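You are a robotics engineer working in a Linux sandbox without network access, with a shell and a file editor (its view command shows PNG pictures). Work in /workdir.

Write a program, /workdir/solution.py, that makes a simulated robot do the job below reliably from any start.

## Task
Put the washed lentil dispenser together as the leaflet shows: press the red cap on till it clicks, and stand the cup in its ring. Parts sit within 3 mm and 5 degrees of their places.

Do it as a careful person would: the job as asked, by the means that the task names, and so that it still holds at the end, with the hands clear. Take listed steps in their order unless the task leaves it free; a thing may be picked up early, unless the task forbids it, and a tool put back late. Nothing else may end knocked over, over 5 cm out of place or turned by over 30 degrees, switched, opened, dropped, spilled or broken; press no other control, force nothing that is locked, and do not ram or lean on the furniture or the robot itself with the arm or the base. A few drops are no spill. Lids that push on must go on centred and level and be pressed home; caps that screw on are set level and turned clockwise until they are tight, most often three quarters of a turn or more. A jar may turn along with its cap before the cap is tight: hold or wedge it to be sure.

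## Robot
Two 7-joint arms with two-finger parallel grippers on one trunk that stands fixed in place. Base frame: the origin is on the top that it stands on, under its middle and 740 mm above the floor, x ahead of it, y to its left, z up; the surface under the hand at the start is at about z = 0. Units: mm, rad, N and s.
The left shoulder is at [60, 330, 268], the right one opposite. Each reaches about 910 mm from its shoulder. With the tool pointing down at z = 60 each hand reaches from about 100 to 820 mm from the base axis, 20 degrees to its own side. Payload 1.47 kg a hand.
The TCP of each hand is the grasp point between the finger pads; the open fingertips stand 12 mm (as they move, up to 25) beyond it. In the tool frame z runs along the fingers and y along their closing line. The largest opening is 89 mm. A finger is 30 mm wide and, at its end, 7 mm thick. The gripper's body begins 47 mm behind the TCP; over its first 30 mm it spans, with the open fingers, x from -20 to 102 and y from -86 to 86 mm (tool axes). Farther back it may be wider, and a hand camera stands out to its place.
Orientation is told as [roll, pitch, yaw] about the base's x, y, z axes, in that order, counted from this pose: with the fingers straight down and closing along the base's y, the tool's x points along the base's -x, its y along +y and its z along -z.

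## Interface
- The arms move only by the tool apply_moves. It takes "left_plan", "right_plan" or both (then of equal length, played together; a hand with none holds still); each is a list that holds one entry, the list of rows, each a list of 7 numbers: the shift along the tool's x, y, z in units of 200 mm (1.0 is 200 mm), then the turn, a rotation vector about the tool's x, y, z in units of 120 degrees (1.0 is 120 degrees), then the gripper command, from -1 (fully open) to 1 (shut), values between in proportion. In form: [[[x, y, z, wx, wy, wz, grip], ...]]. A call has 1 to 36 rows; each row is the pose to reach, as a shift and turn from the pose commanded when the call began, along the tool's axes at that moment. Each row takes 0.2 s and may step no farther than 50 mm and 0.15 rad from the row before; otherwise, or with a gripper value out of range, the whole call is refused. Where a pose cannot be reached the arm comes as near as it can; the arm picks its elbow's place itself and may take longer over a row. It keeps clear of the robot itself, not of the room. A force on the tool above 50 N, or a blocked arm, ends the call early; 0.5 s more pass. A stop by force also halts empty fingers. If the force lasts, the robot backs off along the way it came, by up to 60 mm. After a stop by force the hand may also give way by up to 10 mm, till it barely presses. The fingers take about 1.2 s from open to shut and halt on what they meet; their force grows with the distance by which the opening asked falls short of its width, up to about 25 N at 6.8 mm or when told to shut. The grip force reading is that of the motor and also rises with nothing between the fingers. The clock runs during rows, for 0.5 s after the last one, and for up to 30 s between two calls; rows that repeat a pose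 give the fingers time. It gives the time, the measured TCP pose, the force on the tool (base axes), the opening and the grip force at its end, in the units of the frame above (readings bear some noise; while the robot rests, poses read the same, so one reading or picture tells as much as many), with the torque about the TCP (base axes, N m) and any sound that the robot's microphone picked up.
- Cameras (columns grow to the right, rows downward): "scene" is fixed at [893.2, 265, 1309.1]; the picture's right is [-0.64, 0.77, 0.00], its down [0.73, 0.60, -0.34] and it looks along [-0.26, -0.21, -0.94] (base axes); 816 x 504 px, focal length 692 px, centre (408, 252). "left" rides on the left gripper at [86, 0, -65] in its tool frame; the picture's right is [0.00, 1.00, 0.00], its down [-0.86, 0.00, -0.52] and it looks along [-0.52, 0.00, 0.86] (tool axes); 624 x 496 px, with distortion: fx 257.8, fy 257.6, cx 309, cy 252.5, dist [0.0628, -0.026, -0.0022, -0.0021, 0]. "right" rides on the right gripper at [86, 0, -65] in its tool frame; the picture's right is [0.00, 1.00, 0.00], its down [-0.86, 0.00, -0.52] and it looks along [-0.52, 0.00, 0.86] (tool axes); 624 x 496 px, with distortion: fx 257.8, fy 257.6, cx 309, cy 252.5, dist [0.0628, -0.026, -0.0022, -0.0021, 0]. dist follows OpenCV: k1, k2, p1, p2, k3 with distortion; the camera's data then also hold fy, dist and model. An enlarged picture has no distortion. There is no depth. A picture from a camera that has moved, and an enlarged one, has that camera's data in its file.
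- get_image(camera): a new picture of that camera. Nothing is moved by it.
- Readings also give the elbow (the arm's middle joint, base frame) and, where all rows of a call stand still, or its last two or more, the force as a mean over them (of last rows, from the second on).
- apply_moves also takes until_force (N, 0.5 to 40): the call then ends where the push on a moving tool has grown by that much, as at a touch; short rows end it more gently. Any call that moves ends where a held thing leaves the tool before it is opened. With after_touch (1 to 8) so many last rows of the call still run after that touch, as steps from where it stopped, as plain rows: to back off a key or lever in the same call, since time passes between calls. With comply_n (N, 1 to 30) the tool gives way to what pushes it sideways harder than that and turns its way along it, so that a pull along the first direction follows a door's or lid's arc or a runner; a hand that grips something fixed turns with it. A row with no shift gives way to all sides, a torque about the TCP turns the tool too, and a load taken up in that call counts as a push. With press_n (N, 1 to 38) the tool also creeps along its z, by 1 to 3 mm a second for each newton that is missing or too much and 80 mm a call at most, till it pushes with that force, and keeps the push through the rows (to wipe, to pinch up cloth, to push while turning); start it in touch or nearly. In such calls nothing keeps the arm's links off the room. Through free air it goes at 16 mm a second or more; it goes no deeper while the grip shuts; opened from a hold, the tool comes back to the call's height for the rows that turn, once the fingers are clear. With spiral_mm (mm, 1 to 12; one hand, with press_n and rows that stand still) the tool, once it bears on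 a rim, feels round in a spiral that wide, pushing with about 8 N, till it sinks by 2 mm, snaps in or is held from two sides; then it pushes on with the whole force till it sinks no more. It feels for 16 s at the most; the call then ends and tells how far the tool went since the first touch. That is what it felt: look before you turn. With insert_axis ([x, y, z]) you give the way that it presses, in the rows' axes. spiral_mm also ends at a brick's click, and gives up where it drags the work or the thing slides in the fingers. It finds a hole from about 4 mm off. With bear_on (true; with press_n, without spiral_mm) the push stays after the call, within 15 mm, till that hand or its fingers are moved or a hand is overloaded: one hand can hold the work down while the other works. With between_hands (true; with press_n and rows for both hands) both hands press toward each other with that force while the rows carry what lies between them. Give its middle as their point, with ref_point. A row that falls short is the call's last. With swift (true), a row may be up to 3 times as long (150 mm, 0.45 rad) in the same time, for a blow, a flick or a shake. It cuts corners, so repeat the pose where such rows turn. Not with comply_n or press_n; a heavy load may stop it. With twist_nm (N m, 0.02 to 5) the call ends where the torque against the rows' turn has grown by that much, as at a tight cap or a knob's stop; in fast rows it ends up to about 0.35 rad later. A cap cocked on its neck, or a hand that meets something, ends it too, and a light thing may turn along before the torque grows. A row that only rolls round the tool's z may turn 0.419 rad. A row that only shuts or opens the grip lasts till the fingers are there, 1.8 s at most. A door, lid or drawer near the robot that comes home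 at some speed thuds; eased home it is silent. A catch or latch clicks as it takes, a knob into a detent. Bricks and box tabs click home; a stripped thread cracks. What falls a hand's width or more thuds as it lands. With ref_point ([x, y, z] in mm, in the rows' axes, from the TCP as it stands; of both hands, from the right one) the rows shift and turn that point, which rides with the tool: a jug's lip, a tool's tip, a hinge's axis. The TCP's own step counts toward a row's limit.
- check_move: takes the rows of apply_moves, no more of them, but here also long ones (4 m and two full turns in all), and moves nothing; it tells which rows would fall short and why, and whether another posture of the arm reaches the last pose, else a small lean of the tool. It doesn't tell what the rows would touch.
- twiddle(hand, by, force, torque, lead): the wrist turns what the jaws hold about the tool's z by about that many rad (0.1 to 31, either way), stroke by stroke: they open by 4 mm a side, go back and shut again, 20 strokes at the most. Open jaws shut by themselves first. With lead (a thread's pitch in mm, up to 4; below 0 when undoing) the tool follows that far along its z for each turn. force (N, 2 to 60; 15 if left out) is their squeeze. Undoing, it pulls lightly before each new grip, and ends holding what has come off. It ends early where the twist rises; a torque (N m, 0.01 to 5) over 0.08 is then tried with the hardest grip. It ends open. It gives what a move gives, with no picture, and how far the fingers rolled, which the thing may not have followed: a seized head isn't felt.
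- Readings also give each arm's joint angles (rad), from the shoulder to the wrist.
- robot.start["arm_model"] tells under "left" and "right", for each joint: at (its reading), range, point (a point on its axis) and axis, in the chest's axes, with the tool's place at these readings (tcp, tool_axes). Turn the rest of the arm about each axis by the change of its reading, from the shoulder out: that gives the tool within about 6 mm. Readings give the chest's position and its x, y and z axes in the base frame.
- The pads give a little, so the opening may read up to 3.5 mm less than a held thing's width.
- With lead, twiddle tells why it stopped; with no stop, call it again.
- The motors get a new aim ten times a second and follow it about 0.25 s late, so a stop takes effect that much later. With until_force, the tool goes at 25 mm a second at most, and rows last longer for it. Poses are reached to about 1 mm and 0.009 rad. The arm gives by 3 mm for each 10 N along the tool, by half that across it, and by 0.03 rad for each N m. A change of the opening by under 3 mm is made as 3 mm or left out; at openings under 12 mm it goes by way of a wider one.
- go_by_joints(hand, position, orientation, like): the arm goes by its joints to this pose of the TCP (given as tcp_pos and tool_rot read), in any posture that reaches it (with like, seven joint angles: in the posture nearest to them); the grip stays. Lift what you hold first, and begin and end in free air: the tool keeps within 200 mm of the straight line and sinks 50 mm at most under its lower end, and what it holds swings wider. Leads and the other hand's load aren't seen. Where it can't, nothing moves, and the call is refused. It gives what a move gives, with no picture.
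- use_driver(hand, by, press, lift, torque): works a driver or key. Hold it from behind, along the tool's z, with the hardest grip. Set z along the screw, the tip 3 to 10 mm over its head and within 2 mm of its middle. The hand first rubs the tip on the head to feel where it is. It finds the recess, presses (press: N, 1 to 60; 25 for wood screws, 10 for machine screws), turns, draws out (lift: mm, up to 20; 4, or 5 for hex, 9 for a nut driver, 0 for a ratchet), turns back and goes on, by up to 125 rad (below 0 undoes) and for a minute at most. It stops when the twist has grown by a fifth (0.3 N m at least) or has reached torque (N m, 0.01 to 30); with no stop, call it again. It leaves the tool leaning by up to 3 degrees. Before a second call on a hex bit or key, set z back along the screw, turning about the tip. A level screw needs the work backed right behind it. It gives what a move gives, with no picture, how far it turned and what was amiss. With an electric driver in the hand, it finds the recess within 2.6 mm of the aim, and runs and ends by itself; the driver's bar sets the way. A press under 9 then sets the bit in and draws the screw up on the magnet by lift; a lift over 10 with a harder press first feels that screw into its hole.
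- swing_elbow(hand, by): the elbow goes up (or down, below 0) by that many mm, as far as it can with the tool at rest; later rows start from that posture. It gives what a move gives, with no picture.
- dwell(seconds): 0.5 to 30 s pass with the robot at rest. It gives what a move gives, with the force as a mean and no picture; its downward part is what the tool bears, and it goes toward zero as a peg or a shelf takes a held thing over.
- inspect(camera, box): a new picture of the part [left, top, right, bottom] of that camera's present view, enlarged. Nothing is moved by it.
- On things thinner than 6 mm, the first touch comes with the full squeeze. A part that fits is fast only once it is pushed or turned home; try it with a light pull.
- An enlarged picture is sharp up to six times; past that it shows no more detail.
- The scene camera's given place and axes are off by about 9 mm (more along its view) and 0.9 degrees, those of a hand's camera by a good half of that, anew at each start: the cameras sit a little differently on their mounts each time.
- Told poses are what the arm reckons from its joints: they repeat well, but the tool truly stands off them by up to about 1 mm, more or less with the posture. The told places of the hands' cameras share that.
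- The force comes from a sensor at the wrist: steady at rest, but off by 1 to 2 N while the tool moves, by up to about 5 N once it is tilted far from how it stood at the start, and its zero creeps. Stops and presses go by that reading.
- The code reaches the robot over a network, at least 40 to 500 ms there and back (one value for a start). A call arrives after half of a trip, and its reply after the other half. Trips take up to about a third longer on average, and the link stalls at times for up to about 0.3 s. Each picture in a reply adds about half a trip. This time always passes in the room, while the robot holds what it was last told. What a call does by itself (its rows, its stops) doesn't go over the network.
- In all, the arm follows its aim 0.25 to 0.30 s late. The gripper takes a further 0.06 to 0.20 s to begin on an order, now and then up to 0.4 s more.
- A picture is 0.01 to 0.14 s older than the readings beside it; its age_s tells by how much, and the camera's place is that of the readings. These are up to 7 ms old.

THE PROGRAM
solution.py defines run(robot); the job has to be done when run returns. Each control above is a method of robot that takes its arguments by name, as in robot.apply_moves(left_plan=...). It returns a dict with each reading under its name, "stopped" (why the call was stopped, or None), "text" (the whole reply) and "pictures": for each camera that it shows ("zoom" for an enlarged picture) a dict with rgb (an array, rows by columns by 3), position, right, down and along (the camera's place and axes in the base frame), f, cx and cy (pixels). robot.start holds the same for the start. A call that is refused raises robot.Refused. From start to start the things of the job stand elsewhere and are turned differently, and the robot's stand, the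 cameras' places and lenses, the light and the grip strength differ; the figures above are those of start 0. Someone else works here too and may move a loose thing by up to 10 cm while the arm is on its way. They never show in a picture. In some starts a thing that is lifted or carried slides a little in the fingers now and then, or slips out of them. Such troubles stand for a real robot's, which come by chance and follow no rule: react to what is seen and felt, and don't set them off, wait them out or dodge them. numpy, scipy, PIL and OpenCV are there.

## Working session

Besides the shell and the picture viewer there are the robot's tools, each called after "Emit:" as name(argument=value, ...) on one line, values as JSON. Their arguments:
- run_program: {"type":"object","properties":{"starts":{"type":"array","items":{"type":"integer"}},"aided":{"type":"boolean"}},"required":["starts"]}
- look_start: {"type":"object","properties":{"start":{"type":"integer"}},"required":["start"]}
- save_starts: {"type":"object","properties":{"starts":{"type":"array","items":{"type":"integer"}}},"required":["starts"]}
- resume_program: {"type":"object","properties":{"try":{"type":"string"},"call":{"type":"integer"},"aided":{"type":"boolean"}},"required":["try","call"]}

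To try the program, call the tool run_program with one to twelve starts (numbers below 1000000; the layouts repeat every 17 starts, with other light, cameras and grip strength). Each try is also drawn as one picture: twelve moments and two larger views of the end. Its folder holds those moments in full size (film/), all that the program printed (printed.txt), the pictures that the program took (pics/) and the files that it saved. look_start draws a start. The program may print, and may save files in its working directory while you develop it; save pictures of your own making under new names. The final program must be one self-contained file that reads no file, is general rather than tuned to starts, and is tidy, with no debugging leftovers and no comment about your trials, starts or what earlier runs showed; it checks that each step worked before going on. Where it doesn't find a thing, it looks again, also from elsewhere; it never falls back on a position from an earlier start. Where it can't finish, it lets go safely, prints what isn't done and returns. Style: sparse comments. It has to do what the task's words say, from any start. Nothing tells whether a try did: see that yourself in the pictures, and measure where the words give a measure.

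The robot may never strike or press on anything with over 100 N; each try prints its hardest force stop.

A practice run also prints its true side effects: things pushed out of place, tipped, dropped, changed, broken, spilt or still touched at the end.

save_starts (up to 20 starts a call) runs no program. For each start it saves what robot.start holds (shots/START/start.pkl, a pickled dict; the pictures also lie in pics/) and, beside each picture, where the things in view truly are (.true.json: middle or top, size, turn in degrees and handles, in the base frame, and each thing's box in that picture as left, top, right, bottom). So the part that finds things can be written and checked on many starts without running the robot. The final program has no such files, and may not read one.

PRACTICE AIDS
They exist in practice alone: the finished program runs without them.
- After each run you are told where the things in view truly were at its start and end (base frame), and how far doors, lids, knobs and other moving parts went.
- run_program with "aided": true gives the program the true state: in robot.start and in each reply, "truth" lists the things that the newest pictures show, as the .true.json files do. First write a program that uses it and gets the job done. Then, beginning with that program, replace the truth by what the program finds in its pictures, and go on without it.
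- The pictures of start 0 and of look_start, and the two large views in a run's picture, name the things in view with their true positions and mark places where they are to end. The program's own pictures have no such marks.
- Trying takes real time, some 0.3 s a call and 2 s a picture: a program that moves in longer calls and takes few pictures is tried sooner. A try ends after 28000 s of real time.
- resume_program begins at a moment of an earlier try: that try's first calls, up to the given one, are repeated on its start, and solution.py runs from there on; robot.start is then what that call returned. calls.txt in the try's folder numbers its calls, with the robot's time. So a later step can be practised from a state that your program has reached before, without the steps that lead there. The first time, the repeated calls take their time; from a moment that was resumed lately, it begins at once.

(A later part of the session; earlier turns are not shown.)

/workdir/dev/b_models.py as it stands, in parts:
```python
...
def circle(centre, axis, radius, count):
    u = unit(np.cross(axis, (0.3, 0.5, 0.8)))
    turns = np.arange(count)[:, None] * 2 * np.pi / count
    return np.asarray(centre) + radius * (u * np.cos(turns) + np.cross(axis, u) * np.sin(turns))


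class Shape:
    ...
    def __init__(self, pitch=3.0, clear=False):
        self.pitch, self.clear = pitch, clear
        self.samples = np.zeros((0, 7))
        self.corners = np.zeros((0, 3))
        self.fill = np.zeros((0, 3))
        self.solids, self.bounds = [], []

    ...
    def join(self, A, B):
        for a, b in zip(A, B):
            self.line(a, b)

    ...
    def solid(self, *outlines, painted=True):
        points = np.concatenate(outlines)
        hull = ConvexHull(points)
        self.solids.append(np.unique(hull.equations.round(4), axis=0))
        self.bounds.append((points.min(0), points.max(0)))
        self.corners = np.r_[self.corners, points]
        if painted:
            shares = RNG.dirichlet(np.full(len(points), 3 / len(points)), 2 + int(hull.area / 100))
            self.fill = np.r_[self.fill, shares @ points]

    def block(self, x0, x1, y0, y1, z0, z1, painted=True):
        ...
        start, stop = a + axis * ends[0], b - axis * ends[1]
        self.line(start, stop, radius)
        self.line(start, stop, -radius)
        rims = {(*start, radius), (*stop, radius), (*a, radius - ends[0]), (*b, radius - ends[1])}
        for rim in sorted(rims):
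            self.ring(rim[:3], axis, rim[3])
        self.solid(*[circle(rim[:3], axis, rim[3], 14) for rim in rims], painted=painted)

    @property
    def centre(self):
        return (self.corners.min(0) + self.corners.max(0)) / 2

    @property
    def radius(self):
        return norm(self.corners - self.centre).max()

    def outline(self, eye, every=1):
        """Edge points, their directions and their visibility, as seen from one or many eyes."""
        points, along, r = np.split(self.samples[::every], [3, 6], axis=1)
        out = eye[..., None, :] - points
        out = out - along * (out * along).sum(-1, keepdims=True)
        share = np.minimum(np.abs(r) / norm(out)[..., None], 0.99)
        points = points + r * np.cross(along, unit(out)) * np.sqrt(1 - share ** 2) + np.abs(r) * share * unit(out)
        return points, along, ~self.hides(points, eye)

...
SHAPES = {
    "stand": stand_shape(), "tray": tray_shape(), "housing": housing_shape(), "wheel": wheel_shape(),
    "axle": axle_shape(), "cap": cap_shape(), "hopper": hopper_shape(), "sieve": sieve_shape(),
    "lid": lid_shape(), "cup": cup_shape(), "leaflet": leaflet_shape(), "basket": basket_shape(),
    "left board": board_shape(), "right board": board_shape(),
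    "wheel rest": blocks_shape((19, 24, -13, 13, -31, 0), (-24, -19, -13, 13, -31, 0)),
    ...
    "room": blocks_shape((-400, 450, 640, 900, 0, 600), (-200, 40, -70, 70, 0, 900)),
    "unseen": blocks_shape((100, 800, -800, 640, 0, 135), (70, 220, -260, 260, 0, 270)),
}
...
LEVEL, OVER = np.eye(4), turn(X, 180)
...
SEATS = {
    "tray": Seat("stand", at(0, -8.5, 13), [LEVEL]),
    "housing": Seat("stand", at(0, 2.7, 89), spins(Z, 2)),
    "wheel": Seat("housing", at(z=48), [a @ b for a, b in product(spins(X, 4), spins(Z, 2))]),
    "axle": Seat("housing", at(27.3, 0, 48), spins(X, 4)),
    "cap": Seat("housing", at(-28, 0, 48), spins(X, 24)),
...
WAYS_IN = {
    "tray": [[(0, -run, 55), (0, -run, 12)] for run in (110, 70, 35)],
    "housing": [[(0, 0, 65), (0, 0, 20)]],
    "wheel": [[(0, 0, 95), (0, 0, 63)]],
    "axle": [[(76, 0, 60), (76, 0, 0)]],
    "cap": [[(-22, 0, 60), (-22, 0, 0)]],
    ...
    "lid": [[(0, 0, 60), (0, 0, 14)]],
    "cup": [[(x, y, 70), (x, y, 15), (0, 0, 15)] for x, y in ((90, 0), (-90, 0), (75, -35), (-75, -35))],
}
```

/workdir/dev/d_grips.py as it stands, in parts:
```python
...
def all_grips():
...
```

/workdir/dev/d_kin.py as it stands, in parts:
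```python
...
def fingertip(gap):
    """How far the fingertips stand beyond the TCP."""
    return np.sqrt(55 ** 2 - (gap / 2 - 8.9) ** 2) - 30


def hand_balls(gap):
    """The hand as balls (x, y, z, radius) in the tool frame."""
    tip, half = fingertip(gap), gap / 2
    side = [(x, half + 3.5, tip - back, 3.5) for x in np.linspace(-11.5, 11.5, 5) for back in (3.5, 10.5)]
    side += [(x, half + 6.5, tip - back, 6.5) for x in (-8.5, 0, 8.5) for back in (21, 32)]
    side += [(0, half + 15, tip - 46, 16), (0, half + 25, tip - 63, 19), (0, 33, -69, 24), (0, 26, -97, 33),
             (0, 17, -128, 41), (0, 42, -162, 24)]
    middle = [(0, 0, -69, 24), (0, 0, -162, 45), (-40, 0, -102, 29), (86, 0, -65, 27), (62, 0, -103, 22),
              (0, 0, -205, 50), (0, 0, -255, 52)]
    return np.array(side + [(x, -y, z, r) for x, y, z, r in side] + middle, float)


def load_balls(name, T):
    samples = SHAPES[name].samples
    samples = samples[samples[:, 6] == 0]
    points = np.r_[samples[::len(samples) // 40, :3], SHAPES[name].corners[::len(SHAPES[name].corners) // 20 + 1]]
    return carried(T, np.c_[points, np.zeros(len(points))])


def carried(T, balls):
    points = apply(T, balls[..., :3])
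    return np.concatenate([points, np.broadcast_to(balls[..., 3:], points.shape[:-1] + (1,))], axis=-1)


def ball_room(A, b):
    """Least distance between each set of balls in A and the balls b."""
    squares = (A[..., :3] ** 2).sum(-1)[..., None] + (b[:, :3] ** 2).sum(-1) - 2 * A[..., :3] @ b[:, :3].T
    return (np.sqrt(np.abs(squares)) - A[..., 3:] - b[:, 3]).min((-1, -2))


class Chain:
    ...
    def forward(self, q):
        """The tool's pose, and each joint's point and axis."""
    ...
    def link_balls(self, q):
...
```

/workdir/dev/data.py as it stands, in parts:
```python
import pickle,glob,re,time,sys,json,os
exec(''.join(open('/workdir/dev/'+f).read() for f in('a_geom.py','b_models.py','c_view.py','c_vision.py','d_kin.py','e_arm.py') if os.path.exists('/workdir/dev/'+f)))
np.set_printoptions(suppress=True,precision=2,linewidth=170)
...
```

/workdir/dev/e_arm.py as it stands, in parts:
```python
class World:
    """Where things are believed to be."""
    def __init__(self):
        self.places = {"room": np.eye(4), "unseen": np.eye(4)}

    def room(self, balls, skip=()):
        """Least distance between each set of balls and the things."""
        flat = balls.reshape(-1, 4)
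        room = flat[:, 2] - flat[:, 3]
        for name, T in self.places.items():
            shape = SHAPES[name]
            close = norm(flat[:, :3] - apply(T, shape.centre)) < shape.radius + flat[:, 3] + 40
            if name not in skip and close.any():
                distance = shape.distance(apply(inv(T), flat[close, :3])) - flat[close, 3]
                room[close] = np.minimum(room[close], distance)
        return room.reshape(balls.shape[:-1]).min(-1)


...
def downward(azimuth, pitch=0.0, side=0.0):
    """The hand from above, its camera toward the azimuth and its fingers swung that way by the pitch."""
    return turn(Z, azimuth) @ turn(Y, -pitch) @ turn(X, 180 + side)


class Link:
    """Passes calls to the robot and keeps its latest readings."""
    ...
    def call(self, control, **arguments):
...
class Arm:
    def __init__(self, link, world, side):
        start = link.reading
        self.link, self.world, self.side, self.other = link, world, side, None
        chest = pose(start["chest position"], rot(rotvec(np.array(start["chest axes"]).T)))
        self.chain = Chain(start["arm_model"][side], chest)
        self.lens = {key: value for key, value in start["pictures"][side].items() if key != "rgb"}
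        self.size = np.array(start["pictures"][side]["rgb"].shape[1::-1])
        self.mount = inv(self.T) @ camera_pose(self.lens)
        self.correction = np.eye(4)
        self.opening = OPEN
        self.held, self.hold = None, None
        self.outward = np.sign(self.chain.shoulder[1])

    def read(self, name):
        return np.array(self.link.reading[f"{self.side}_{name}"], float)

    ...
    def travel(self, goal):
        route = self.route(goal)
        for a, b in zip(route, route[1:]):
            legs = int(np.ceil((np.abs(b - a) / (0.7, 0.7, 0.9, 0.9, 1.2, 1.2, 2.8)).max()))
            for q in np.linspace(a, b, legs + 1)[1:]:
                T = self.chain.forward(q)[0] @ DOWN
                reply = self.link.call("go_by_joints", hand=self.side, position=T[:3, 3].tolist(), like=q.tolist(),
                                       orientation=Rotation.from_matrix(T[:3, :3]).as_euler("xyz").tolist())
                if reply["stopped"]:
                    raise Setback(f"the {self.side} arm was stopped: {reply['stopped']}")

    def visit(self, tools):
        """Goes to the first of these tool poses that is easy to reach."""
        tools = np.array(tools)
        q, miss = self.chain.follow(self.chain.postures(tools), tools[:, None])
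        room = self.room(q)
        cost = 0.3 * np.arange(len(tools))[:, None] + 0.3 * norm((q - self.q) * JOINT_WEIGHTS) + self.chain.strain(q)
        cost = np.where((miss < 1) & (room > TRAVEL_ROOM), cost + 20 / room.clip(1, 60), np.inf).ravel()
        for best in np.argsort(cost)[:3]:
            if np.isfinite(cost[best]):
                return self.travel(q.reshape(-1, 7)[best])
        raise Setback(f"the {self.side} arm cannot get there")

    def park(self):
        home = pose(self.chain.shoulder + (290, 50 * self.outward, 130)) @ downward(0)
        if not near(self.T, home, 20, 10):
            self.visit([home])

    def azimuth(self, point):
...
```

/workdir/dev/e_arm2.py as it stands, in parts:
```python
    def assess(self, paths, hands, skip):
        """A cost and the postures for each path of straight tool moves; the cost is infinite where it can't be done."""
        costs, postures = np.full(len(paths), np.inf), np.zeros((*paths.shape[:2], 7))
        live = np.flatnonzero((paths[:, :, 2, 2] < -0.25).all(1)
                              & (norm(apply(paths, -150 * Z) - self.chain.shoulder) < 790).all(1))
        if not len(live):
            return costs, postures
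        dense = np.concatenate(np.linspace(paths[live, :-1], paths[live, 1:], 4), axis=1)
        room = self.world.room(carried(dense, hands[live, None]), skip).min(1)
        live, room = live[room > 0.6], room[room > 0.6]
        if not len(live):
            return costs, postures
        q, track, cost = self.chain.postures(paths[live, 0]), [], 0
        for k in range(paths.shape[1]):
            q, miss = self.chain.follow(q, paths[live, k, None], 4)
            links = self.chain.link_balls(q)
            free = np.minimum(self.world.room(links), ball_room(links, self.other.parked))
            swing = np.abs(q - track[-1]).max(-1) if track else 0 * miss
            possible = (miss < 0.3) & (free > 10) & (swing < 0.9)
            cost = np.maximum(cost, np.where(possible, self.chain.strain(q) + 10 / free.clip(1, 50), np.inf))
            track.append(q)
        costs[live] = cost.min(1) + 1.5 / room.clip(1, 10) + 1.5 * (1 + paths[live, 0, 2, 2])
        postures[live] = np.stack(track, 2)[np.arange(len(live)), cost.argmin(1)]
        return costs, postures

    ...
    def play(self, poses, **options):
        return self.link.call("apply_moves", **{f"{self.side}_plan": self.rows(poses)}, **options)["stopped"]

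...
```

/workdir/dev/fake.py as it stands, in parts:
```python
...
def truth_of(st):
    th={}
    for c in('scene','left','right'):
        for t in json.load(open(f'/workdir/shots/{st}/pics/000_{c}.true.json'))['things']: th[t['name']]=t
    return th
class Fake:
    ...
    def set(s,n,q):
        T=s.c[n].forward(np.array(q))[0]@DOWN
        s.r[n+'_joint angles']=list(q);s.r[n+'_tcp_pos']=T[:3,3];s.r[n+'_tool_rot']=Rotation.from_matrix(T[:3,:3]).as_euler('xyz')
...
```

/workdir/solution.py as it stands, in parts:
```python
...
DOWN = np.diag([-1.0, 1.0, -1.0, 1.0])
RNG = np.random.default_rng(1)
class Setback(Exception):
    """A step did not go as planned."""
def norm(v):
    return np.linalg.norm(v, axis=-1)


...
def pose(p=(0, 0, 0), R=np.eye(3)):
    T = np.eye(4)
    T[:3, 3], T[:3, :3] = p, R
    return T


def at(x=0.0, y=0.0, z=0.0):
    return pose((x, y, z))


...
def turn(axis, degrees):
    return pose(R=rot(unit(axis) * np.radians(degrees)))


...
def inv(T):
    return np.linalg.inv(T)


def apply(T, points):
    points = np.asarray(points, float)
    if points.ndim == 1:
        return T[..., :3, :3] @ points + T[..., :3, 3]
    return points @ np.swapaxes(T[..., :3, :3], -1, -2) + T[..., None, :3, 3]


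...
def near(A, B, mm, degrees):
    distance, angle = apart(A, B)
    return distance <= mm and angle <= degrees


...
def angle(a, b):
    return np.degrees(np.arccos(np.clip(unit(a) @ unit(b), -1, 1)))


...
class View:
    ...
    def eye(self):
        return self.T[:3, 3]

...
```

View /workdir/view/m.png

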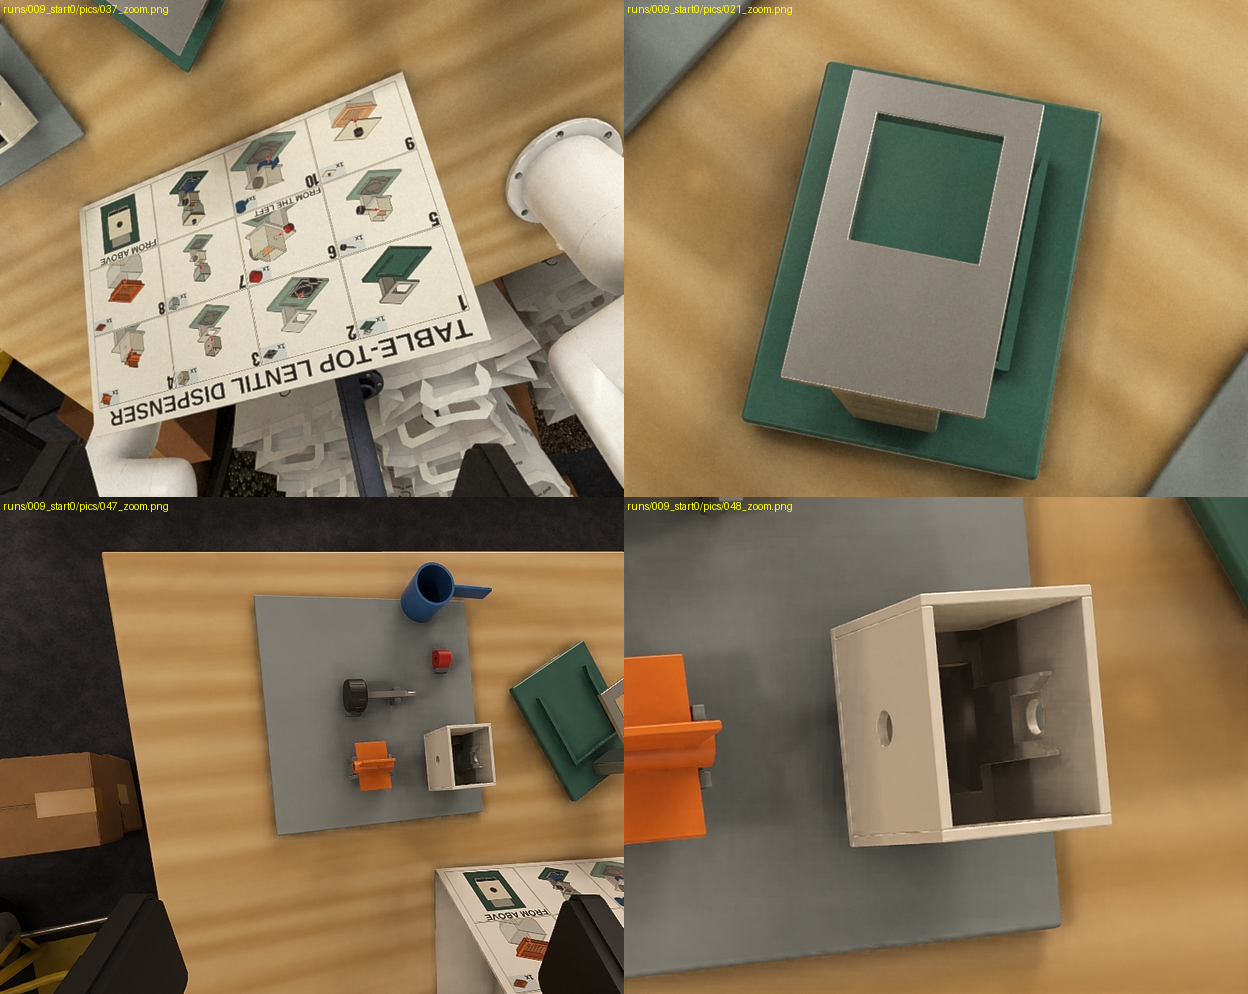

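```bash
cd /workdir/dev; python - <<'EOF'
import re
s=open('e_arm.py').read()+open('e_arm2.py').read()
s=s.replace('''    def room(self, balls, skip=()):
        """Least distance between each set of balls and the things."""
        flat = balls.reshape(-1, 4)
        room = flat[:, 2] - flat[:, 3]
        for name, T in self.places.items():
            shape = SHAPES[name]
            close = norm(flat[:, :3] - apply(T, shape.centre)) < shape.radius + flat[:, 3] + 40
            if name not in skip and close.any():
                distance = shape.distance(apply(inv(T), flat[close, :3])) - flat[close, 3]
                room[close] = np.minimum(room[close], distance)
        return room.reshape(balls.shape[:-1]).min(-1)
''','''    def room(self, balls, skip=(), enough=50.0):
        """Least distance between each set of balls and the things, as far as it is less than enough."""
        flat = balls.reshape(-1, 4)
        room = np.minimum(flat[:, 2] - flat[:, 3], enough)
        for name, T in self.places.items():
            if name not in skip:
                shape, local = SHAPES[name], apply(inv(T), flat[:, :3])
                close = norm(local - local.clip(shape.low, shape.high)) - flat[:, 3] < room
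                room[close] = np.minimum(room[close], shape.distance(local[close]) - flat[close, 3])
        return room.reshape(balls.shape[:-1]).min(-1)

    def covers(self, T):
        """The things that may hide something at this place."""
        return {name: place for name, place in self.places.items()
                if name in ("stand", *SEATS) and norm((place - T)[:2, 3]) < 100 + SHAPES[name].radius}
''')
s=s.replace('''        self.outward = np.sign(self.chain.shoulder[1])
''','''        self.outward = np.sign(self.chain.shoulder[1])
        self.home = pose(self.chain.shoulder + (290, 50 * self.outward, 130)) @ downward(0)
        self.parked = self.balls(self.chain.postures(self.home[None])[0, 0])
''')
s=s.replace('''        home = pose(self.chain.shoulder + (290, 50 * self.outward, 130)) @ downward(0)
        if not near(self.T, home, 20, 10):
            self.visit([home])
''','''        if not near(self.T, self.home, 20, 10):
            self.travel(self.chain.postures(self.home[None])[0, 0])
''')
s=s.replace('''                T = self.chain.forward(q)[0] @ DOWN
                reply = self.link.call("go_by_joints", hand=self.side, position=T[:3, 3].tolist(), like=q.tolist(),
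                                       orientation=Rotation.from_matrix(T[:3, :3]).as_euler("xyz").tolist())
                if reply["stopped"]:
                    raise Setback(f"the {self.side} arm was stopped: {reply['stopped']}")
''','''                T = self.chain.forward(q)[0] @ DOWN
                angles = Rotation.from_matrix(T[:3, :3]).as_euler("xyz")
                try:
                    stopped = self.link.call("go_by_joints", hand=self.side, position=T[:3, 3].tolist(),
                                             orientation=angles.tolist(), like=q.tolist())["stopped"]
                except Setback:
                    stopped = self.play(self.chain.forward(np.linspace(self.q, q, 37)[1:])[0])
                if stopped:
                    raise Setback(f"the {self.side} arm was stopped: {stopped}")
''')
s=s.replace('''        for best in np.argsort(cost)[:3]:
            if np.isfinite(cost[best]):
                return self.travel(q.reshape(-1, 7)[best])
        raise Setback(f"the {self.side} arm cannot get there")
''','''        if cost.min() == np.inf:
            raise Setback(f"the {self.side} arm cannot get there")
        self.travel(q.reshape(-1, 7)[cost.argmin()])
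''')
s=s.replace("paths[live, 1:], 4), axis=1)\n        room = self.world.room(carried(dense, hands[live, None]), skip).min(1)","paths[live, 1:], 6), axis=1)\n        room = self.world.room(carried(dense, hands[live, None]), [*skip, \"unseen\"], 10).min(1)")
s=s.replace("self.world.room(links), ball_room","self.world.room(links, [\"unseen\"]), ball_room")
open('e_arm.py','w').write(s)
s=open('b_models.py').read()
s=s.replace("        self.fill = np.zeros((0, 3))\n","")
s=s.replace('''        if painted:
            shares = RNG.dirichlet(np.full(len(points), 3 / len(points)), 2 + int(hull.area / 100))
            self.fill = np.r_[self.fill, shares @ points]
''','''        self.low, self.high = self.corners.min(0), self.corners.max(0)
        self.centre = (self.low + self.high) / 2
        self.radius = norm(self.corners - self.centre).max()
''')
s=s.replace('''    @property
    def centre(self):
        return (self.corners.min(0) + self.corners.max(0)) / 2

    @property
    def radius(self):
        return norm(self.corners - self.centre).max()

''','')
s=re.sub(r', painted=(True|False|painted)','',s)
s=s.replace("        hull = ConvexHull(points)\n        self.solids.append(np.unique(hull.equations","        self.solids.append(np.unique(ConvexHull(points).equations")
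s=s.replace("(100, 800, -800, 640, 0, 135), (70, 220, -260, 260, 0, 270)","(100, 800, -800, 640, 0, 115), (70, 200, -260, 260, 0, 270)")
s=s.replace("(0, -run, 55)","(0, -run, 130)").replace("(x, y, 70), (x, y, 15)","(x, y, 130), (x, y, 15)")
open('b_models.py','w').write(s)
EOF
rm e_arm2.py
cat > f_plan.py <<'EOF'


# ---------------------------------------------------------------- choosing grips and ways

Way = namedtuple("Way", "cost arm grip tools postures part offsets")
LIFT = at(z=140)


def cheapest(ways):
    return min(ways, key=lambda way: way.cost, default=None)


def aloft(T):
    return at(z=max(0, 175 - T[2, 3])) @ T


def rate(arm, options, skip):
    """The possible ones among ways that have no postures yet."""
    if not options:
        return []
    widths = {(way.grip.opening, way.grip.width + 1) for way in options}
    hands = {pair: np.r_[hand_balls(pair[0]), finger_balls(pair[1])] for pair in widths}
    hands = np.array([hands[way.grip.opening, way.grip.width + 1] for way in options])
    costs, postures = arm.assess(np.array([way.tools for way in options]), hands, skip)
    return [way._replace(cost=way.cost + cost, postures=q)
            for way, cost, q in zip(options, costs, postures) if cost < np.inf]


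def ways_to_take(arm, name, places, grips):
    """Ways to come down on the part at each of these places and lift it; backward, they set it down."""
    options = []
    for T, grip, S in product(places, grips, SEATS[name].turns):
        G = T @ S @ grip.T
        if G[2, 2] < -0.25:
            tools = [aloft(G @ BACK_OFF), G @ BACK_OFF, G, LIFT @ G]
            options.append(Way(grip.cost, arm, grip, tools, None, T @ S, None))
    return rate(arm, options, [name])


def ways_to_fit(arm, name, seat, grips):
    """Ways to bring the part to its seat and draw the hand back."""
    options, loose = [], [other for other in SEATS if other not in arm.world.fitted and other != name]
    for k, offsets in enumerate(WAYS_IN[name]):
        stops = np.array([seat @ pose(offset) for offset in [*offsets, (0, 0, 0)]])
        swept = load_balls(name, np.concatenate(np.linspace(stops[:-1], stops[1:], 6)))
        if arm.world.room(swept, set(SHAPES) - {"leaflet", *loose}).min() > 4:
            for grip, S in product(grips, SEATS[name].turns):
                G = stops @ S @ grip.T
                if G[0, 2, 2] < -0.25:
                    tools = [*G, G[-1] @ BACK_OFF, aloft(G[-1] @ BACK_OFF)]
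                    options.append(Way(1.5 * k * (name == "tray"), arm, grip, tools, None, S, offsets))
    return rate(arm, options, [name])


def finger_on(face, orientation):
    """The tool pose of that orientation whose shut fingertips touch the middle of a face that looks along +x."""
    corners = np.array(list(product((-14, 14), (-6.5, 6.5), [fingertip(0) - 1])))
    depth = apply(orientation, corners)[:, 0]
    touching = corners[depth < depth.min() + 2].mean(0)
    return face @ at(apply(orientation, touching)[0] - depth.min() + 1, 0, 0) @ orientation @ pose(-touching)


def ways_to_push(arm, face):
    """Ways to set the shut fingers on a face."""
    options, shut = [], Grip(None, 0, 0, 0)
    for lean, side, roll in product((12, 25, 40, 55), range(-60, 61, 20), range(0, 360, 90)):
        orientation = turn(X, side) @ turn(Y, lean) @ downward(roll)
        tools = [finger_on(face @ at(*offset), orientation) for offset in ((30, 0, 55), (18, 0, 0), (0, 0, 0))]
        options.append(Way(0.3 * (roll == 180), arm, shut, tools, None, orientation, None))
    return rate(arm, options, ["axle", "cap"])


def with_backing(way, backings):
    """The cheapest backing way that keeps clear of this way's arm, and the cost of the two."""
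    def body(one, k):
        return np.r_[carried(one.tools[k], hand_balls(one.grip.opening)), one.arm.chain.link_balls(one.postures[k])]

    if not backings:
        return np.inf, None
    own = np.concatenate([body(way, k) for k in (1, 2)])
    room = ball_room(np.array([np.r_[body(backing, 0), body(backing, 2)] for backing in backings]), own)
    costs = np.where(room > 6, np.array([backing.cost for backing in backings]) + 25 / room.clip(1, 40), np.inf)
    return way.cost + costs.min(), backings[costs.argmin()]


def free_places(world, name, count=60):
    """Level places, on a board or on the bare table, where the part could be set down with room round it."""
    shape, places = SHAPES[name], []
    attitude = {"wheel": turn(X, 45), "axle": turn(Y, -13.5)}.get(name, LEVEL) @ pose(-shape.centre)
    attitude = at(z=-apply(attitude, shape.corners)[:, 2].min()) @ attitude
    foot = circle((0, 0, 4), Z, norm(apply(attitude, shape.corners)[:, :2]).max() + 8, 12)
    boards = [board for board in world.places if "board" in board]
    for _ in range(3000):
        T = at(RNG.uniform(360, 610), RNG.uniform(-400, 400)) @ turn(Z, RNG.uniform(0, 360))
        rim = apply(T, foot)
        raised = sum((SHAPES[board].distance(apply(inv(world.places[board]), rim)) < 0 for board in boards), np.zeros(12))
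        above = np.c_[np.r_[rim, T[None, :3, 3]] + 30 * Z, np.zeros(13)]
        if raised.min() == raised.max() and world.room(above, [name, "unseen", *boards]) > 22:
            places.append(at(z=9 * raised[0]) @ T @ attitude)
            if len(places) == count:
                break
    return places
EOF
python - <<'EOF'
s=open('/workdir/dev/d_kin.py').read()
old=s[s.index('def hand_balls'):s.index('def load_balls')]
new='''def mirrored(balls):
    return np.array(balls + [(x, -y, z, r) for x, y, z, r in balls], float)


def finger_balls(gap):
    """The fingers as balls (x, y, z, radius) in the tool frame."""
    tip, half = fingertip(gap), gap / 2
    balls = [(x, half + 3.5, tip - back, 3.5) for x in np.linspace(-11.5, 11.5, 5) for back in (3.5, 10.5)]
    balls += [(x, half + 6.5, tip - back, 6.5) for x in (-8.5, 0, 8.5) for back in (21, 32)]
    return mirrored(balls + [(0, half + 15, tip - 46, 16)])


def hand_balls(gap):
    sides = [(0, gap / 2 + 25, fingertip(gap) - 63, 19), (0, 33, -69, 24), (0, 26, -97, 33), (0, 17, -128, 41),
             (0, 42, -162, 24)]
    middle = [(0, 0, -69, 24), (0, 0, -162, 45), (-40, 0, -102, 29), (86, 0, -65, 27), (62, 0, -103, 22),
              (0, 0, -205, 50), (0, 0, -255, 52)]
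    return np.r_[finger_balls(gap), mirrored(sides), middle]


'''
open('/workdir/dev/d_kin.py','w').write(s.replace(old,new))
s=open('/workdir/dev/e_arm.py').read()
s=s.replace('''"unseen": np.eye(4)}
''','''"unseen": np.eye(4)}
        self.fitted = []
''')
open('/workdir/dev/e_arm.py','w').write(s)
EOF
cat > build.py <<'EOF'
import sys,os
D='/workdir/dev/'
mods=['a_geom','b_models','c_view','c_vision','d_kin','d_grips','e_arm','f_plan','g_job']+sys.argv[1:]
open('/workdir/solution.py','w').write(''.join(open(D+m+'.py').read() for m in mods if os.path.exists(D+m+'.py')))
EOF
cat > t_plan.py <<'EOF'
from fake import *
import time
NAMES={'stand':'dispenser stand','tray':'drip tray','housing':'wheel housing','wheel':'paddle wheel','axle':'knob axle','cap':'axle cap','hopper':'lentil hopper','sieve':'stone sieve','lid':'hopper lid','cup':'portion cup','leaflet':'dispenser leaflet','left board':'wheel board','right board':'hopper board','basket':'clothes basket'}
def true_pose(n,truth):
    t=truth[NAMES[n]];yaw=t['yaw']+{'wheel':90,'cap':-90}.get(n,0)
    c=np.array(t['centre']);
    if 'board' in n: c[2]=4.5
    return pose(c)@turn(Z,yaw)@pose(-SHAPES[n].centre)
def setup(st):
    f=Fake(st);link=Link(f);w=World();arms=[Arm(link,w,s) for s in('right','left')];arms[0].other,arms[1].other=arms[::-1]
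    tr=truth_of(st)
    for n in NAMES:
        if NAMES[n] in tr: w.places[n]=true_pose(n,tr)
    for n in('wheel','axle','cap'): w.places[n+' rest']=w.places[n]
    return f,w,arms,tr
if __name__=='__main__':
  t=time.time();G=all_grips();print({n:len(g) for n,g in G.items()},time.time()-t)
  for st in map(int,sys.argv[1:]):
    f,w,arms,tr=setup(st);out=[];t=time.time()
    for n in SEATS:
        seat=w.places[SEATS[n].mate]@SEATS[n].T;best=[]
        for arm in arms:
            takes=ways_to_take(arm,n,[w.places[n]],G[n]) if n in w.places else []
            gs=list({id(x.grip):x.grip for x in takes}.values())
            fits=ways_to_fit(arm,n,seat,gs)
            if n=='cap':
                b=ways_to_push(arm.other,w.places['axle']@at(22));fits=[x._replace(cost=with_backing(x,b)[0]) for x in fits]
            best+=[(a.cost+b.cost,arm.side[0],angle(-a.tools[0][:3,2],Z),angle(-b.tools[0][:3,2],Z)) for a in takes for b in fits if a.grip is b.grip]
        out.append('%s %.1f%s %d/%d'%(n[:3],*min(best)) if best and min(best)[0]<99 else n.upper()+' NONE')
        w.places[n]=seat;w.fitted.append(n)
    print(st,'yaw',tr['dispenser stand']['yaw'],' | '.join(out),'%.0fs'%(time.time()-t))
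EOF
python build.py; python t_plan.py $(seq 0 16)
```

```text
{'tray': 20, 'housing': 96, 'wheel': 18, 'axle': 144, 'cap': 50, 'hopper': 28, 'sieve': 28, 'lid': 84, 'cup': 254} 0.2542002201080322
0 yaw 115.0 tra 1.9r 0/0 | hou 0.7r 0/0 | whe 0.7l 0/0 | axl 1.7l 0/0 | cap 4.9l 0/15 | hop 0.7r 0/0 | sie 1.1r 0/0 | lid 0.7r 0/0 | cup 2.2l 30/30 13s
1 yaw -31.0 tra 1.3r 10/10 | hou 0.7l 0/0 | whe 0.7l 0/0 | axl 1.7l 0/0 | cap 4.6l 0/30 | hop 0.7r 0/0 | sie 1.1r 0/0 | lid 0.9l 10/10 | CUP NONE 11s
2 yaw 48.0 tra 0.9r 0/0 | hou 0.7r 0/0 | whe 0.7l 0/0 | axl 1.7l 0/0 | cap 4.8l 0/30 | hop 0.7r 0/0 | sie 1.1r 0/0 | lid 0.8l 0/0 | CUP NONE 14s
3 yaw -180.0 tra 0.9r 0/0 | hou 0.7r 0/0 | whe 0.7l 0/0 | axl 1.7l 0/0 | cap 4.6l 0/30 | hop 0.7r 0/0 | sie 1.1r 0/0 | lid 0.8r 0/0 | CUP NONE 11s
4 yaw 66.0 tra 1.0r 0/0 | hou 0.7l 0/0 | whe 0.7l 0/0 | axl 1.7l 0/0 | cap 5.9l 0/60 | hop 0.7r 0/0 | sie 1.1r 0/0 | lid 0.7r 0/0 | CUP NONE 12s
5 yaw 87.0 tra 1.0r 0/0 | hou 0.7l 0/0 | whe 0.7l 0/0 | axl 1.7l 0/0 | cap 5.6l 0/60 | hop 0.7r 0/0 | sie 1.1r 0/0 | lid 0.8r 0/0 | CUP NONE 15s
6 yaw -138.0 tra 1.2r 0/0 | hou 0.7r 0/0 | whe 0.7l 0/0 | AXLE NONE | cap 4.6l 0/0 | hop 0.7r 0/0 | sie 1.1r 0/0 | lid 0.7r 0/0 | CUP NONE 17s
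7 yaw -143.0 tra 3.9r 10/10 | hou 0.7r 0/0 | whe 0.7l 0/0 | axl 1.7l 0/0 | cap 4.5l 0/0 | hop 0.7r 0/0 | sie 1.1r 0/0 | lid 0.7r 0/0 | cup 2.3l 30/30 16s
8 yaw 42.0 tra 0.9r 0/0 | hou 0.7l 0/0 | whe 0.7l 0/0 | axl 1.7l 0/0 | CAP NONE | hop 0.7r 0/0 | sie 1.1l 0/0 | lid 0.9r 0/0 | CUP NONE 9s
9 yaw 97.0 tra 1.1r 10/10 | hou 0.7r 0/0 | whe 0.7l 0/0 | axl 1.7l 0/0 | cap 5.2l 0/45 | hop 0.7r 0/0 | sie 1.1r 0/0 | lid 0.7r 0/0 | cup 3.1r 30/30 11s
10 yaw 19.0 tra 0.9r 0/0 | hou 0.7l 0/0 | whe 0.7l 0/0 | axl 1.7l 0/0 | cap 4.6l 0/0 | hop 0.7r 0/0 | sie 1.1r 0/0 | lid 0.8r 0/0 | cup 1.9r 30/30 10s
11 yaw -144.0 tra 0.9r 0/0 | hou 0.7l 0/0 | whe 0.7l 0/0 | axl 1.7l 0/0 | cap 4.6l 0/0 | hop 0.7r 0/0 | sie 1.1r 0/0 | lid 0.8r 0/0 | cup 2.2l 30/30 13s
12 yaw 57.0 tra 1.0r 0/0 | hou 0.7l 0/0 | whe 0.7l 0/0 | axl 1.7l 0/0 | CAP NONE | hop 0.7r 0/0 | sie 1.1r 0/0 | lid 0.7r 0/0 | CUP NONE 10s
13 yaw -160.0 tra 4.0r 0/0 | hou 0.7l 0/0 | whe 0.7l 0/0 | axl 1.7l 0/0 | cap 4.6l 0/30 | hop 0.7r 0/0 | sie 1.1l 0/0 | lid 0.7r 0/0 | cup 2.0l 30/30 9s
14 yaw 60.0 tra 0.9r 0/0 | hou 0.7l 0/0 | whe 0.7l 0/0 | axl 1.7l 0/0 | CAP NONE | hop 0.7r 0/0 | sie 1.1l 0/0 | lid 0.7r 0/0 | CUP NONE 9s
15 yaw -8.0 tra 2.4r 0/0 | hou 0.7l 0/0 | whe 0.7l 0/0 | axl 1.7l 0/0 | cap 4.7l 0/0 | hop 0.7r 0/0 | sie 1.1r 0/0 | lid 0.7r 0/0 | CUP NONE 10s
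16 yaw -158.0 tra 1.1r 0/0 | hou 0.7l 0/0 | whe 0.7l 0/0 | axl 1.7l 0/0 | cap 4.5l 0/0 | hop 0.7r 0/0 | sie 1.1l 0/0 | lid 0.7r 0/0 | cup 2.2l 30/30 10s
```

```bash
cd /workdir/dev; cat > t_plan2.py <<'EOF'
from t_plan import *
G=all_grips();n=sys.argv[1]
for st in map(int,sys.argv[2:]):
    f,w,arms,tr=setup(st)
    for m in SEATS:
        seat=w.places[SEATS[m].mate]@SEATS[m].T
        if m==n: break
        w.places[m]=seat;w.fitted.append(m)
    print(st,tr.get(NAMES[n],{}).get('centre'),tr.get(NAMES[n],{}).get('yaw'),'stand',tr['dispenser stand']['centre'],tr['dispenser stand']['yaw'])
    if n not in w.places: continue
    for arm in arms:
        takes=ways_to_take(arm,n,[w.places[n]],G[n]);fits=ways_to_fit(arm,n,seat,G[n])
        d=lambda ws:sorted({(G[n].index(x.grip) if 0 else [id(g) for g in G[n]].index(id(x.grip))) for x in ws})[:24]
        print('  ',arm.side,'take',d(takes),'fit',d(fits))
for k,g in enumerate(G[n][:24]): print(k,g.T[:3,3],g.T[:3,2],g.T[:3,0],g.cost)
EOF
python t_plan2.py cup 1 2 3 4 5 6 8 12 14 15;python t_plan2.py axle 6 | head -3
```

```text
1 [491.0, 500.0, 25.0] -15.0 stand [453.0, 51.0, 52.0] -31.0
   right take [] fit [9, 11, 12]
   left take [2, 3, 4, 5, 6, 7, 8, 10, 32, 33, 34, 35, 36, 37, 60, 61, 88, 89, 90, 91, 92, 93, 114, 115] fit [9, 11, 12]
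2 [651.0, 208.0, 34.0] 133.0 stand [451.0, -66.0, 52.0] 48.0
   right take [] fit [9, 11, 12, 14]
   left take [0, 1, 2, 3, 4, 5, 6, 7, 30, 31, 32, 33, 34, 35, 58, 59, 60, 61, 86, 87, 88, 89, 90, 91] fit []
3 [479.0, 386.0, 17.0] -167.0 stand [515.0, -96.0, 52.0] -180.0
   right take [] fit [9]
   left take [0, 1, 2, 3, 4, 5, 6, 7, 29, 30, 31, 32, 33, 34, 35, 36, 37, 85, 86, 87, 88, 89, 90, 91] fit [9, 11, 12, 14]
4 [522.0, 352.0, 34.0] -109.0 stand [548.0, -44.0, 52.0] 66.0
   right take [] fit []
   left take [0, 1, 2, 3, 4, 5, 6, 7, 8, 9, 12, 30, 31, 32, 33, 34, 35, 58, 59, 60, 61, 86, 87, 88] fit []
5 [456.0, 344.0, 34.0] 90.0 stand [482.0, 11.0, 52.0] 87.0
   right take [] fit []
   left take [1, 3, 5, 7, 8, 9, 10, 11, 90, 91, 92, 93, 150, 151, 184, 185, 207, 208, 209, 210, 211, 212, 213, 214] fit []
6 [585.0, 312.0, 34.0] 83.0 stand [392.0, -36.0, 52.0] -138.0
   right take [] fit [9, 11]
   left take [0, 1, 2, 3, 4, 5, 6, 7, 29, 30, 31, 32, 33, 34, 35, 58, 59, 60, 61, 85, 86, 87, 88, 89] fit []
8 [698.0, 301.0, 25.0] -53.0 stand [542.0, 36.0, 52.0] 42.0
   right take [] fit [9, 11]
   left take [2, 3, 4, 5, 6, 7, 8, 9, 10, 12, 32, 33, 34, 35, 36, 60, 61, 88, 89, 90, 91, 92, 93, 114] fit []
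12 [544.0, 463.0, 25.0] 83.0 stand [529.0, -8.0, 52.0] 57.0
   right take [] fit [9]
   left take [0, 1, 2, 3, 4, 5, 6, 7, 29, 30, 31, 32, 33, 34, 35, 36, 37, 58, 59, 60, 61, 85, 86, 87] fit []
14 [689.0, 196.0, 25.0] -14.0 stand [498.0, 34.0, 52.0] 60.0
   right take [] fit [9]
   left take [0, 1, 2, 3, 4, 5, 6, 7, 29, 30, 31, 32, 33, 34, 35, 85, 86, 87, 88, 89, 90, 91, 208, 209] fit []
15 [635.0, 77.0, 25.0] 107.0 stand [449.0, 52.0, 52.0] -8.0
   right take [133, 148, 149, 210, 211] fit [9, 11, 12, 14]
   left take [4, 5, 34, 35, 60, 61, 90, 91, 116, 117, 210, 211] fit [9, 11]
0 [  0.   -52.2   52.51] [ 0.   -0.5  -0.87] [ 0.    0.87 -0.5 ] 0.5
1 [  0.   -52.2   52.51] [ 0.   -0.5  -0.87] [-0.   -0.87  0.5 ] 0.5
2 [  0.   -55.96  54.07] [ 0.   -0.26 -0.97] [ 0.    0.97 -0.26] 0.25
3 [  0.   -55.96  54.07] [ 0.   -0.26 -0.97] [-0.   -0.97  0.26] 0.25
4 [  0.  -60.   54.6] [ 0.  0. -1.] [-0.  1.  0.] 0.0
5 [  0.  -60.   54.6] [ 0.  0. -1.] [ 0. -1. -0.] 0.0
6 [  0.   -64.04  54.07] [ 0.    0.26 -0.97] [-0.    0.97  0.26] 0.25
7 [  0.   -64.04  54.07] [ 0.    0.26 -0.97] [ 0.   -0.97 -0.26] 0.25
8 [  0.   -67.8   52.51] [ 0.    0.5  -0.87] [-0.    0.87  0.5 ] 0.5
9 [  0.   -67.8   52.51] [ 0.    0.5  -0.87] [ 0.   -0.87 -0.5 ] 0.5
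10 [  0.   -71.03  50.03] [ 0.    0.71 -0.71] [-0.    0.71  0.71] 0.75
11 [  0.   -71.03  50.03] [ 0.    0.71 -0.71] [ 0.   -0.71 -0.71] 0.75
12 [  0.   -73.51  46.8 ] [ 0.    0.87 -0.5 ] [-0.    0.5   0.87] 1.0
13 [  0.   -73.51  46.8 ] [ 0.    0.87 -0.5 ] [ 0.   -0.5  -0.87] 1.0
14 [  0.   -75.07  43.04] [ 0.    0.97 -0.26] [-0.    0.26  0.97] 1.25
15 [  0.   -75.07  43.04] [ 0.    0.97 -0.26] [ 0.   -0.26 -0.97] 1.25
16 [ 0.    0.   19.41] [ 0. -0.  1.] [ 0. -1. -0.] 3.8
17 [ 0.    0.   19.41] [ 0. -0.  1.] [-0.  1.  0.] 3.8
18 [ 0.    5.47 20.47] [ 0.   -0.37  0.93] [ 0.   -0.93 -0.37] 3.4333333333333336
19 [ 0.    5.47 20.47] [ 0.   -0.37  0.93] [-0.    0.93  0.37] 3.4333333333333336
20 [ 0.   10.14 23.5 ] [ 0.   -0.69  0.72] [ 0.   -0.72 -0.69] 3.0666666666666664
21 [ 0.   10.14 23.5 ] [ 0.   -0.69  0.72] [-0.    0.72  0.69] 3.0666666666666664
22 [ 0.   13.33 28.07] [ 0.   -0.91  0.41] [ 0.   -0.41 -0.91] 2.7
23 [ 0.   13.33 28.07] [ 0.   -0.91  0.41] [-0.    0.41  0.91] 2.7
6 [497.0, 258.0, 28.0] 90.0 stand [392.0, -36.0, 52.0] -138.0
   right take [] fit [0, 1, 4, 5, 6, 7, 8, 9, 10, 11, 12, 13, 14, 15, 16, 17, 24, 25, 30, 31, 32, 33, 34, 35]
   left take [] fit [0, 1, 4, 5, 6, 7, 8, 9, 24, 25, 30, 31, 32, 33, 34, 35, 36, 37, 38, 39, 40, 41, 48, 49]
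```

```bash
cd /workdir/dev; python - <<'EOF'
from t_plan import *
G=all_grips()
f,w,arms,tr=setup(6)
for n in('axle','cup','wheel','cap','housing'): print(n,tr[NAMES[n]])
a=arms[1];T=w.places['axle']
for g in G['axle'][:2]+G['axle'][24:26]:
    b=carried(T@g.T,hand_balls(g.opening))
    print({n:round(float((SHAPES[n].distance(apply(inv(P),b[:,:3]))-b[:,3]).min()),1) for n,P in w.places.items()})
c=a.chain;print(c.points-c.shoulder, c.tool[:3,3]-c.points[5], c.low,c.high)
qs=np.zeros((30,7));qs[:,3]=np.linspace(-.2,1.2,30);p=c.forward(qs)[1];print(np.c_[qs[:,3],norm(p[:,5]-c.shoulder)][::3])
EOF
```

```text
axle {'name': 'knob axle', 'centre': [497.0, 258.0, 28.0], 'size': [38.0, 38.0, 88.0], 'yaw': 90.0, 'tilt': 90, 'foot_top_z': [9.0, 47.0], 'box': [588, 139, 639, 170]}
cup {'name': 'portion cup', 'centre': [585.0, 312.0, 34.0], 'size': [50.0, 100.0, 50.0], 'yaw': 83.0, 'tilt': 0, 'foot_top_z': [9.0, 59.0], 'box': [606, 180, 639, 268]}
wheel {'name': 'paddle wheel', 'centre': [413.0, 283.0, 39.0], 'size': [56.0, 56.0, 46.0], 'yaw': -2.0, 'tilt': 90, 'foot_top_z': [8.0, 71.0]}
cap {'name': 'axle cap', 'centre': [538.0, 169.0, 20.0], 'size': [22.0, 22.0, 18.0], 'yaw': 179.0, 'tilt': 90, 'foot_top_z': [8.0, 32.0], 'box': [515, 177, 543, 196]}
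housing {'name': 'wheel housing', 'centre': [409.0, 183.0, 49.0], 'size': [54.0, 70.0, 80.0], 'yaw': 88.0, 'tilt': 0, 'foot_top_z': [9.0, 89.0], 'box': [555, -9, 637, 99]}
{'room': 273.8, 'unseen': -70.3, 'stand': 146.2, 'tray': 610.2, 'housing': -12.0, 'wheel': -14.7, 'axle': 8.9, 'cap': 76.1, 'hopper': 539.6, 'sieve': 433.1, 'lid': 420.4, 'cup': 7.4, 'leaflet': 156.2, 'left board': -2.0, 'right board': 381.5, 'wheel rest': -5.9, 'axle rest': 0.8, 'cap rest': 82.7}
{'room': 229.9, 'unseen': -70.3, 'stand': 190.7, 'tray': 660.7, 'housing': 34.4, 'wheel': -14.7, 'axle': 8.9, 'cap': 104.6, 'hopper': 584.5, 'sieve': 480.9, 'lid': 473.3, 'cup': 7.4, 'leaflet': 156.2, 'left board': -2.0, 'right board': 432.2, 'wheel rest': -5.9, 'axle rest': 0.8, 'cap rest': 107.9}
{'room': 274.2, 'unseen': -72.0, 'stand': 159.3, 'tray': 608.6, 'housing': 8.7, 'wheel': -2.6, 'axle': 9.2, 'cap': 69.9, 'hopper': 540.0, 'sieve': 435.6, 'lid': 416.4, 'cup': 3.8, 'leaflet': 189.0, 'left board': 5.4, 'right board': 383.0, 'wheel rest': 9.4, 'axle rest': 4.5, 'cap rest': 79.1}
{'room': 231.1, 'unseen': -72.0, 'stand': 205.8, 'tray': 658.6, 'housing': 46.0, 'wheel': -2.6, 'axle': 9.2, 'cap': 104.1, 'hopper': 585.1, 'sieve': 484.8, 'lid': 468.1, 'cup': 3.8, 'leaflet': 189.0, 'left board': 5.4, 'right board': 435.0, 'wheel rest': 9.4, 'axle rest': 4.5, 'cap rest': 106.4}
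[[   0.      0.      0.  ]
 [   0.      0.      0.  ]
 [-109.26  146.96  228.8 ]
 [ -72.05  126.47  259.7 ]
 [ 208.43  -70.22  336.6 ]
 [ 208.43  -70.22  336.6 ]
 [ 268.65 -116.79  239.7 ]] [  60.42  -46.58 -246.7 ] [-3.05 -2.02 -3.05 -0.05 -3.05 -1.66 -3.05] [3.05 2.06 3.05 3.16 3.05 3.11 3.05]
[[ -0.2  620.05]
 [ -0.06 632.2 ]
 [  0.09 641.07]
 [  0.23 646.6 ]
 [  0.38 648.77]
 [  0.52 647.56]
 [  0.67 642.97]
 [  0.81 635.04]
 [  0.96 623.81]
 [  1.1  609.33]]
```

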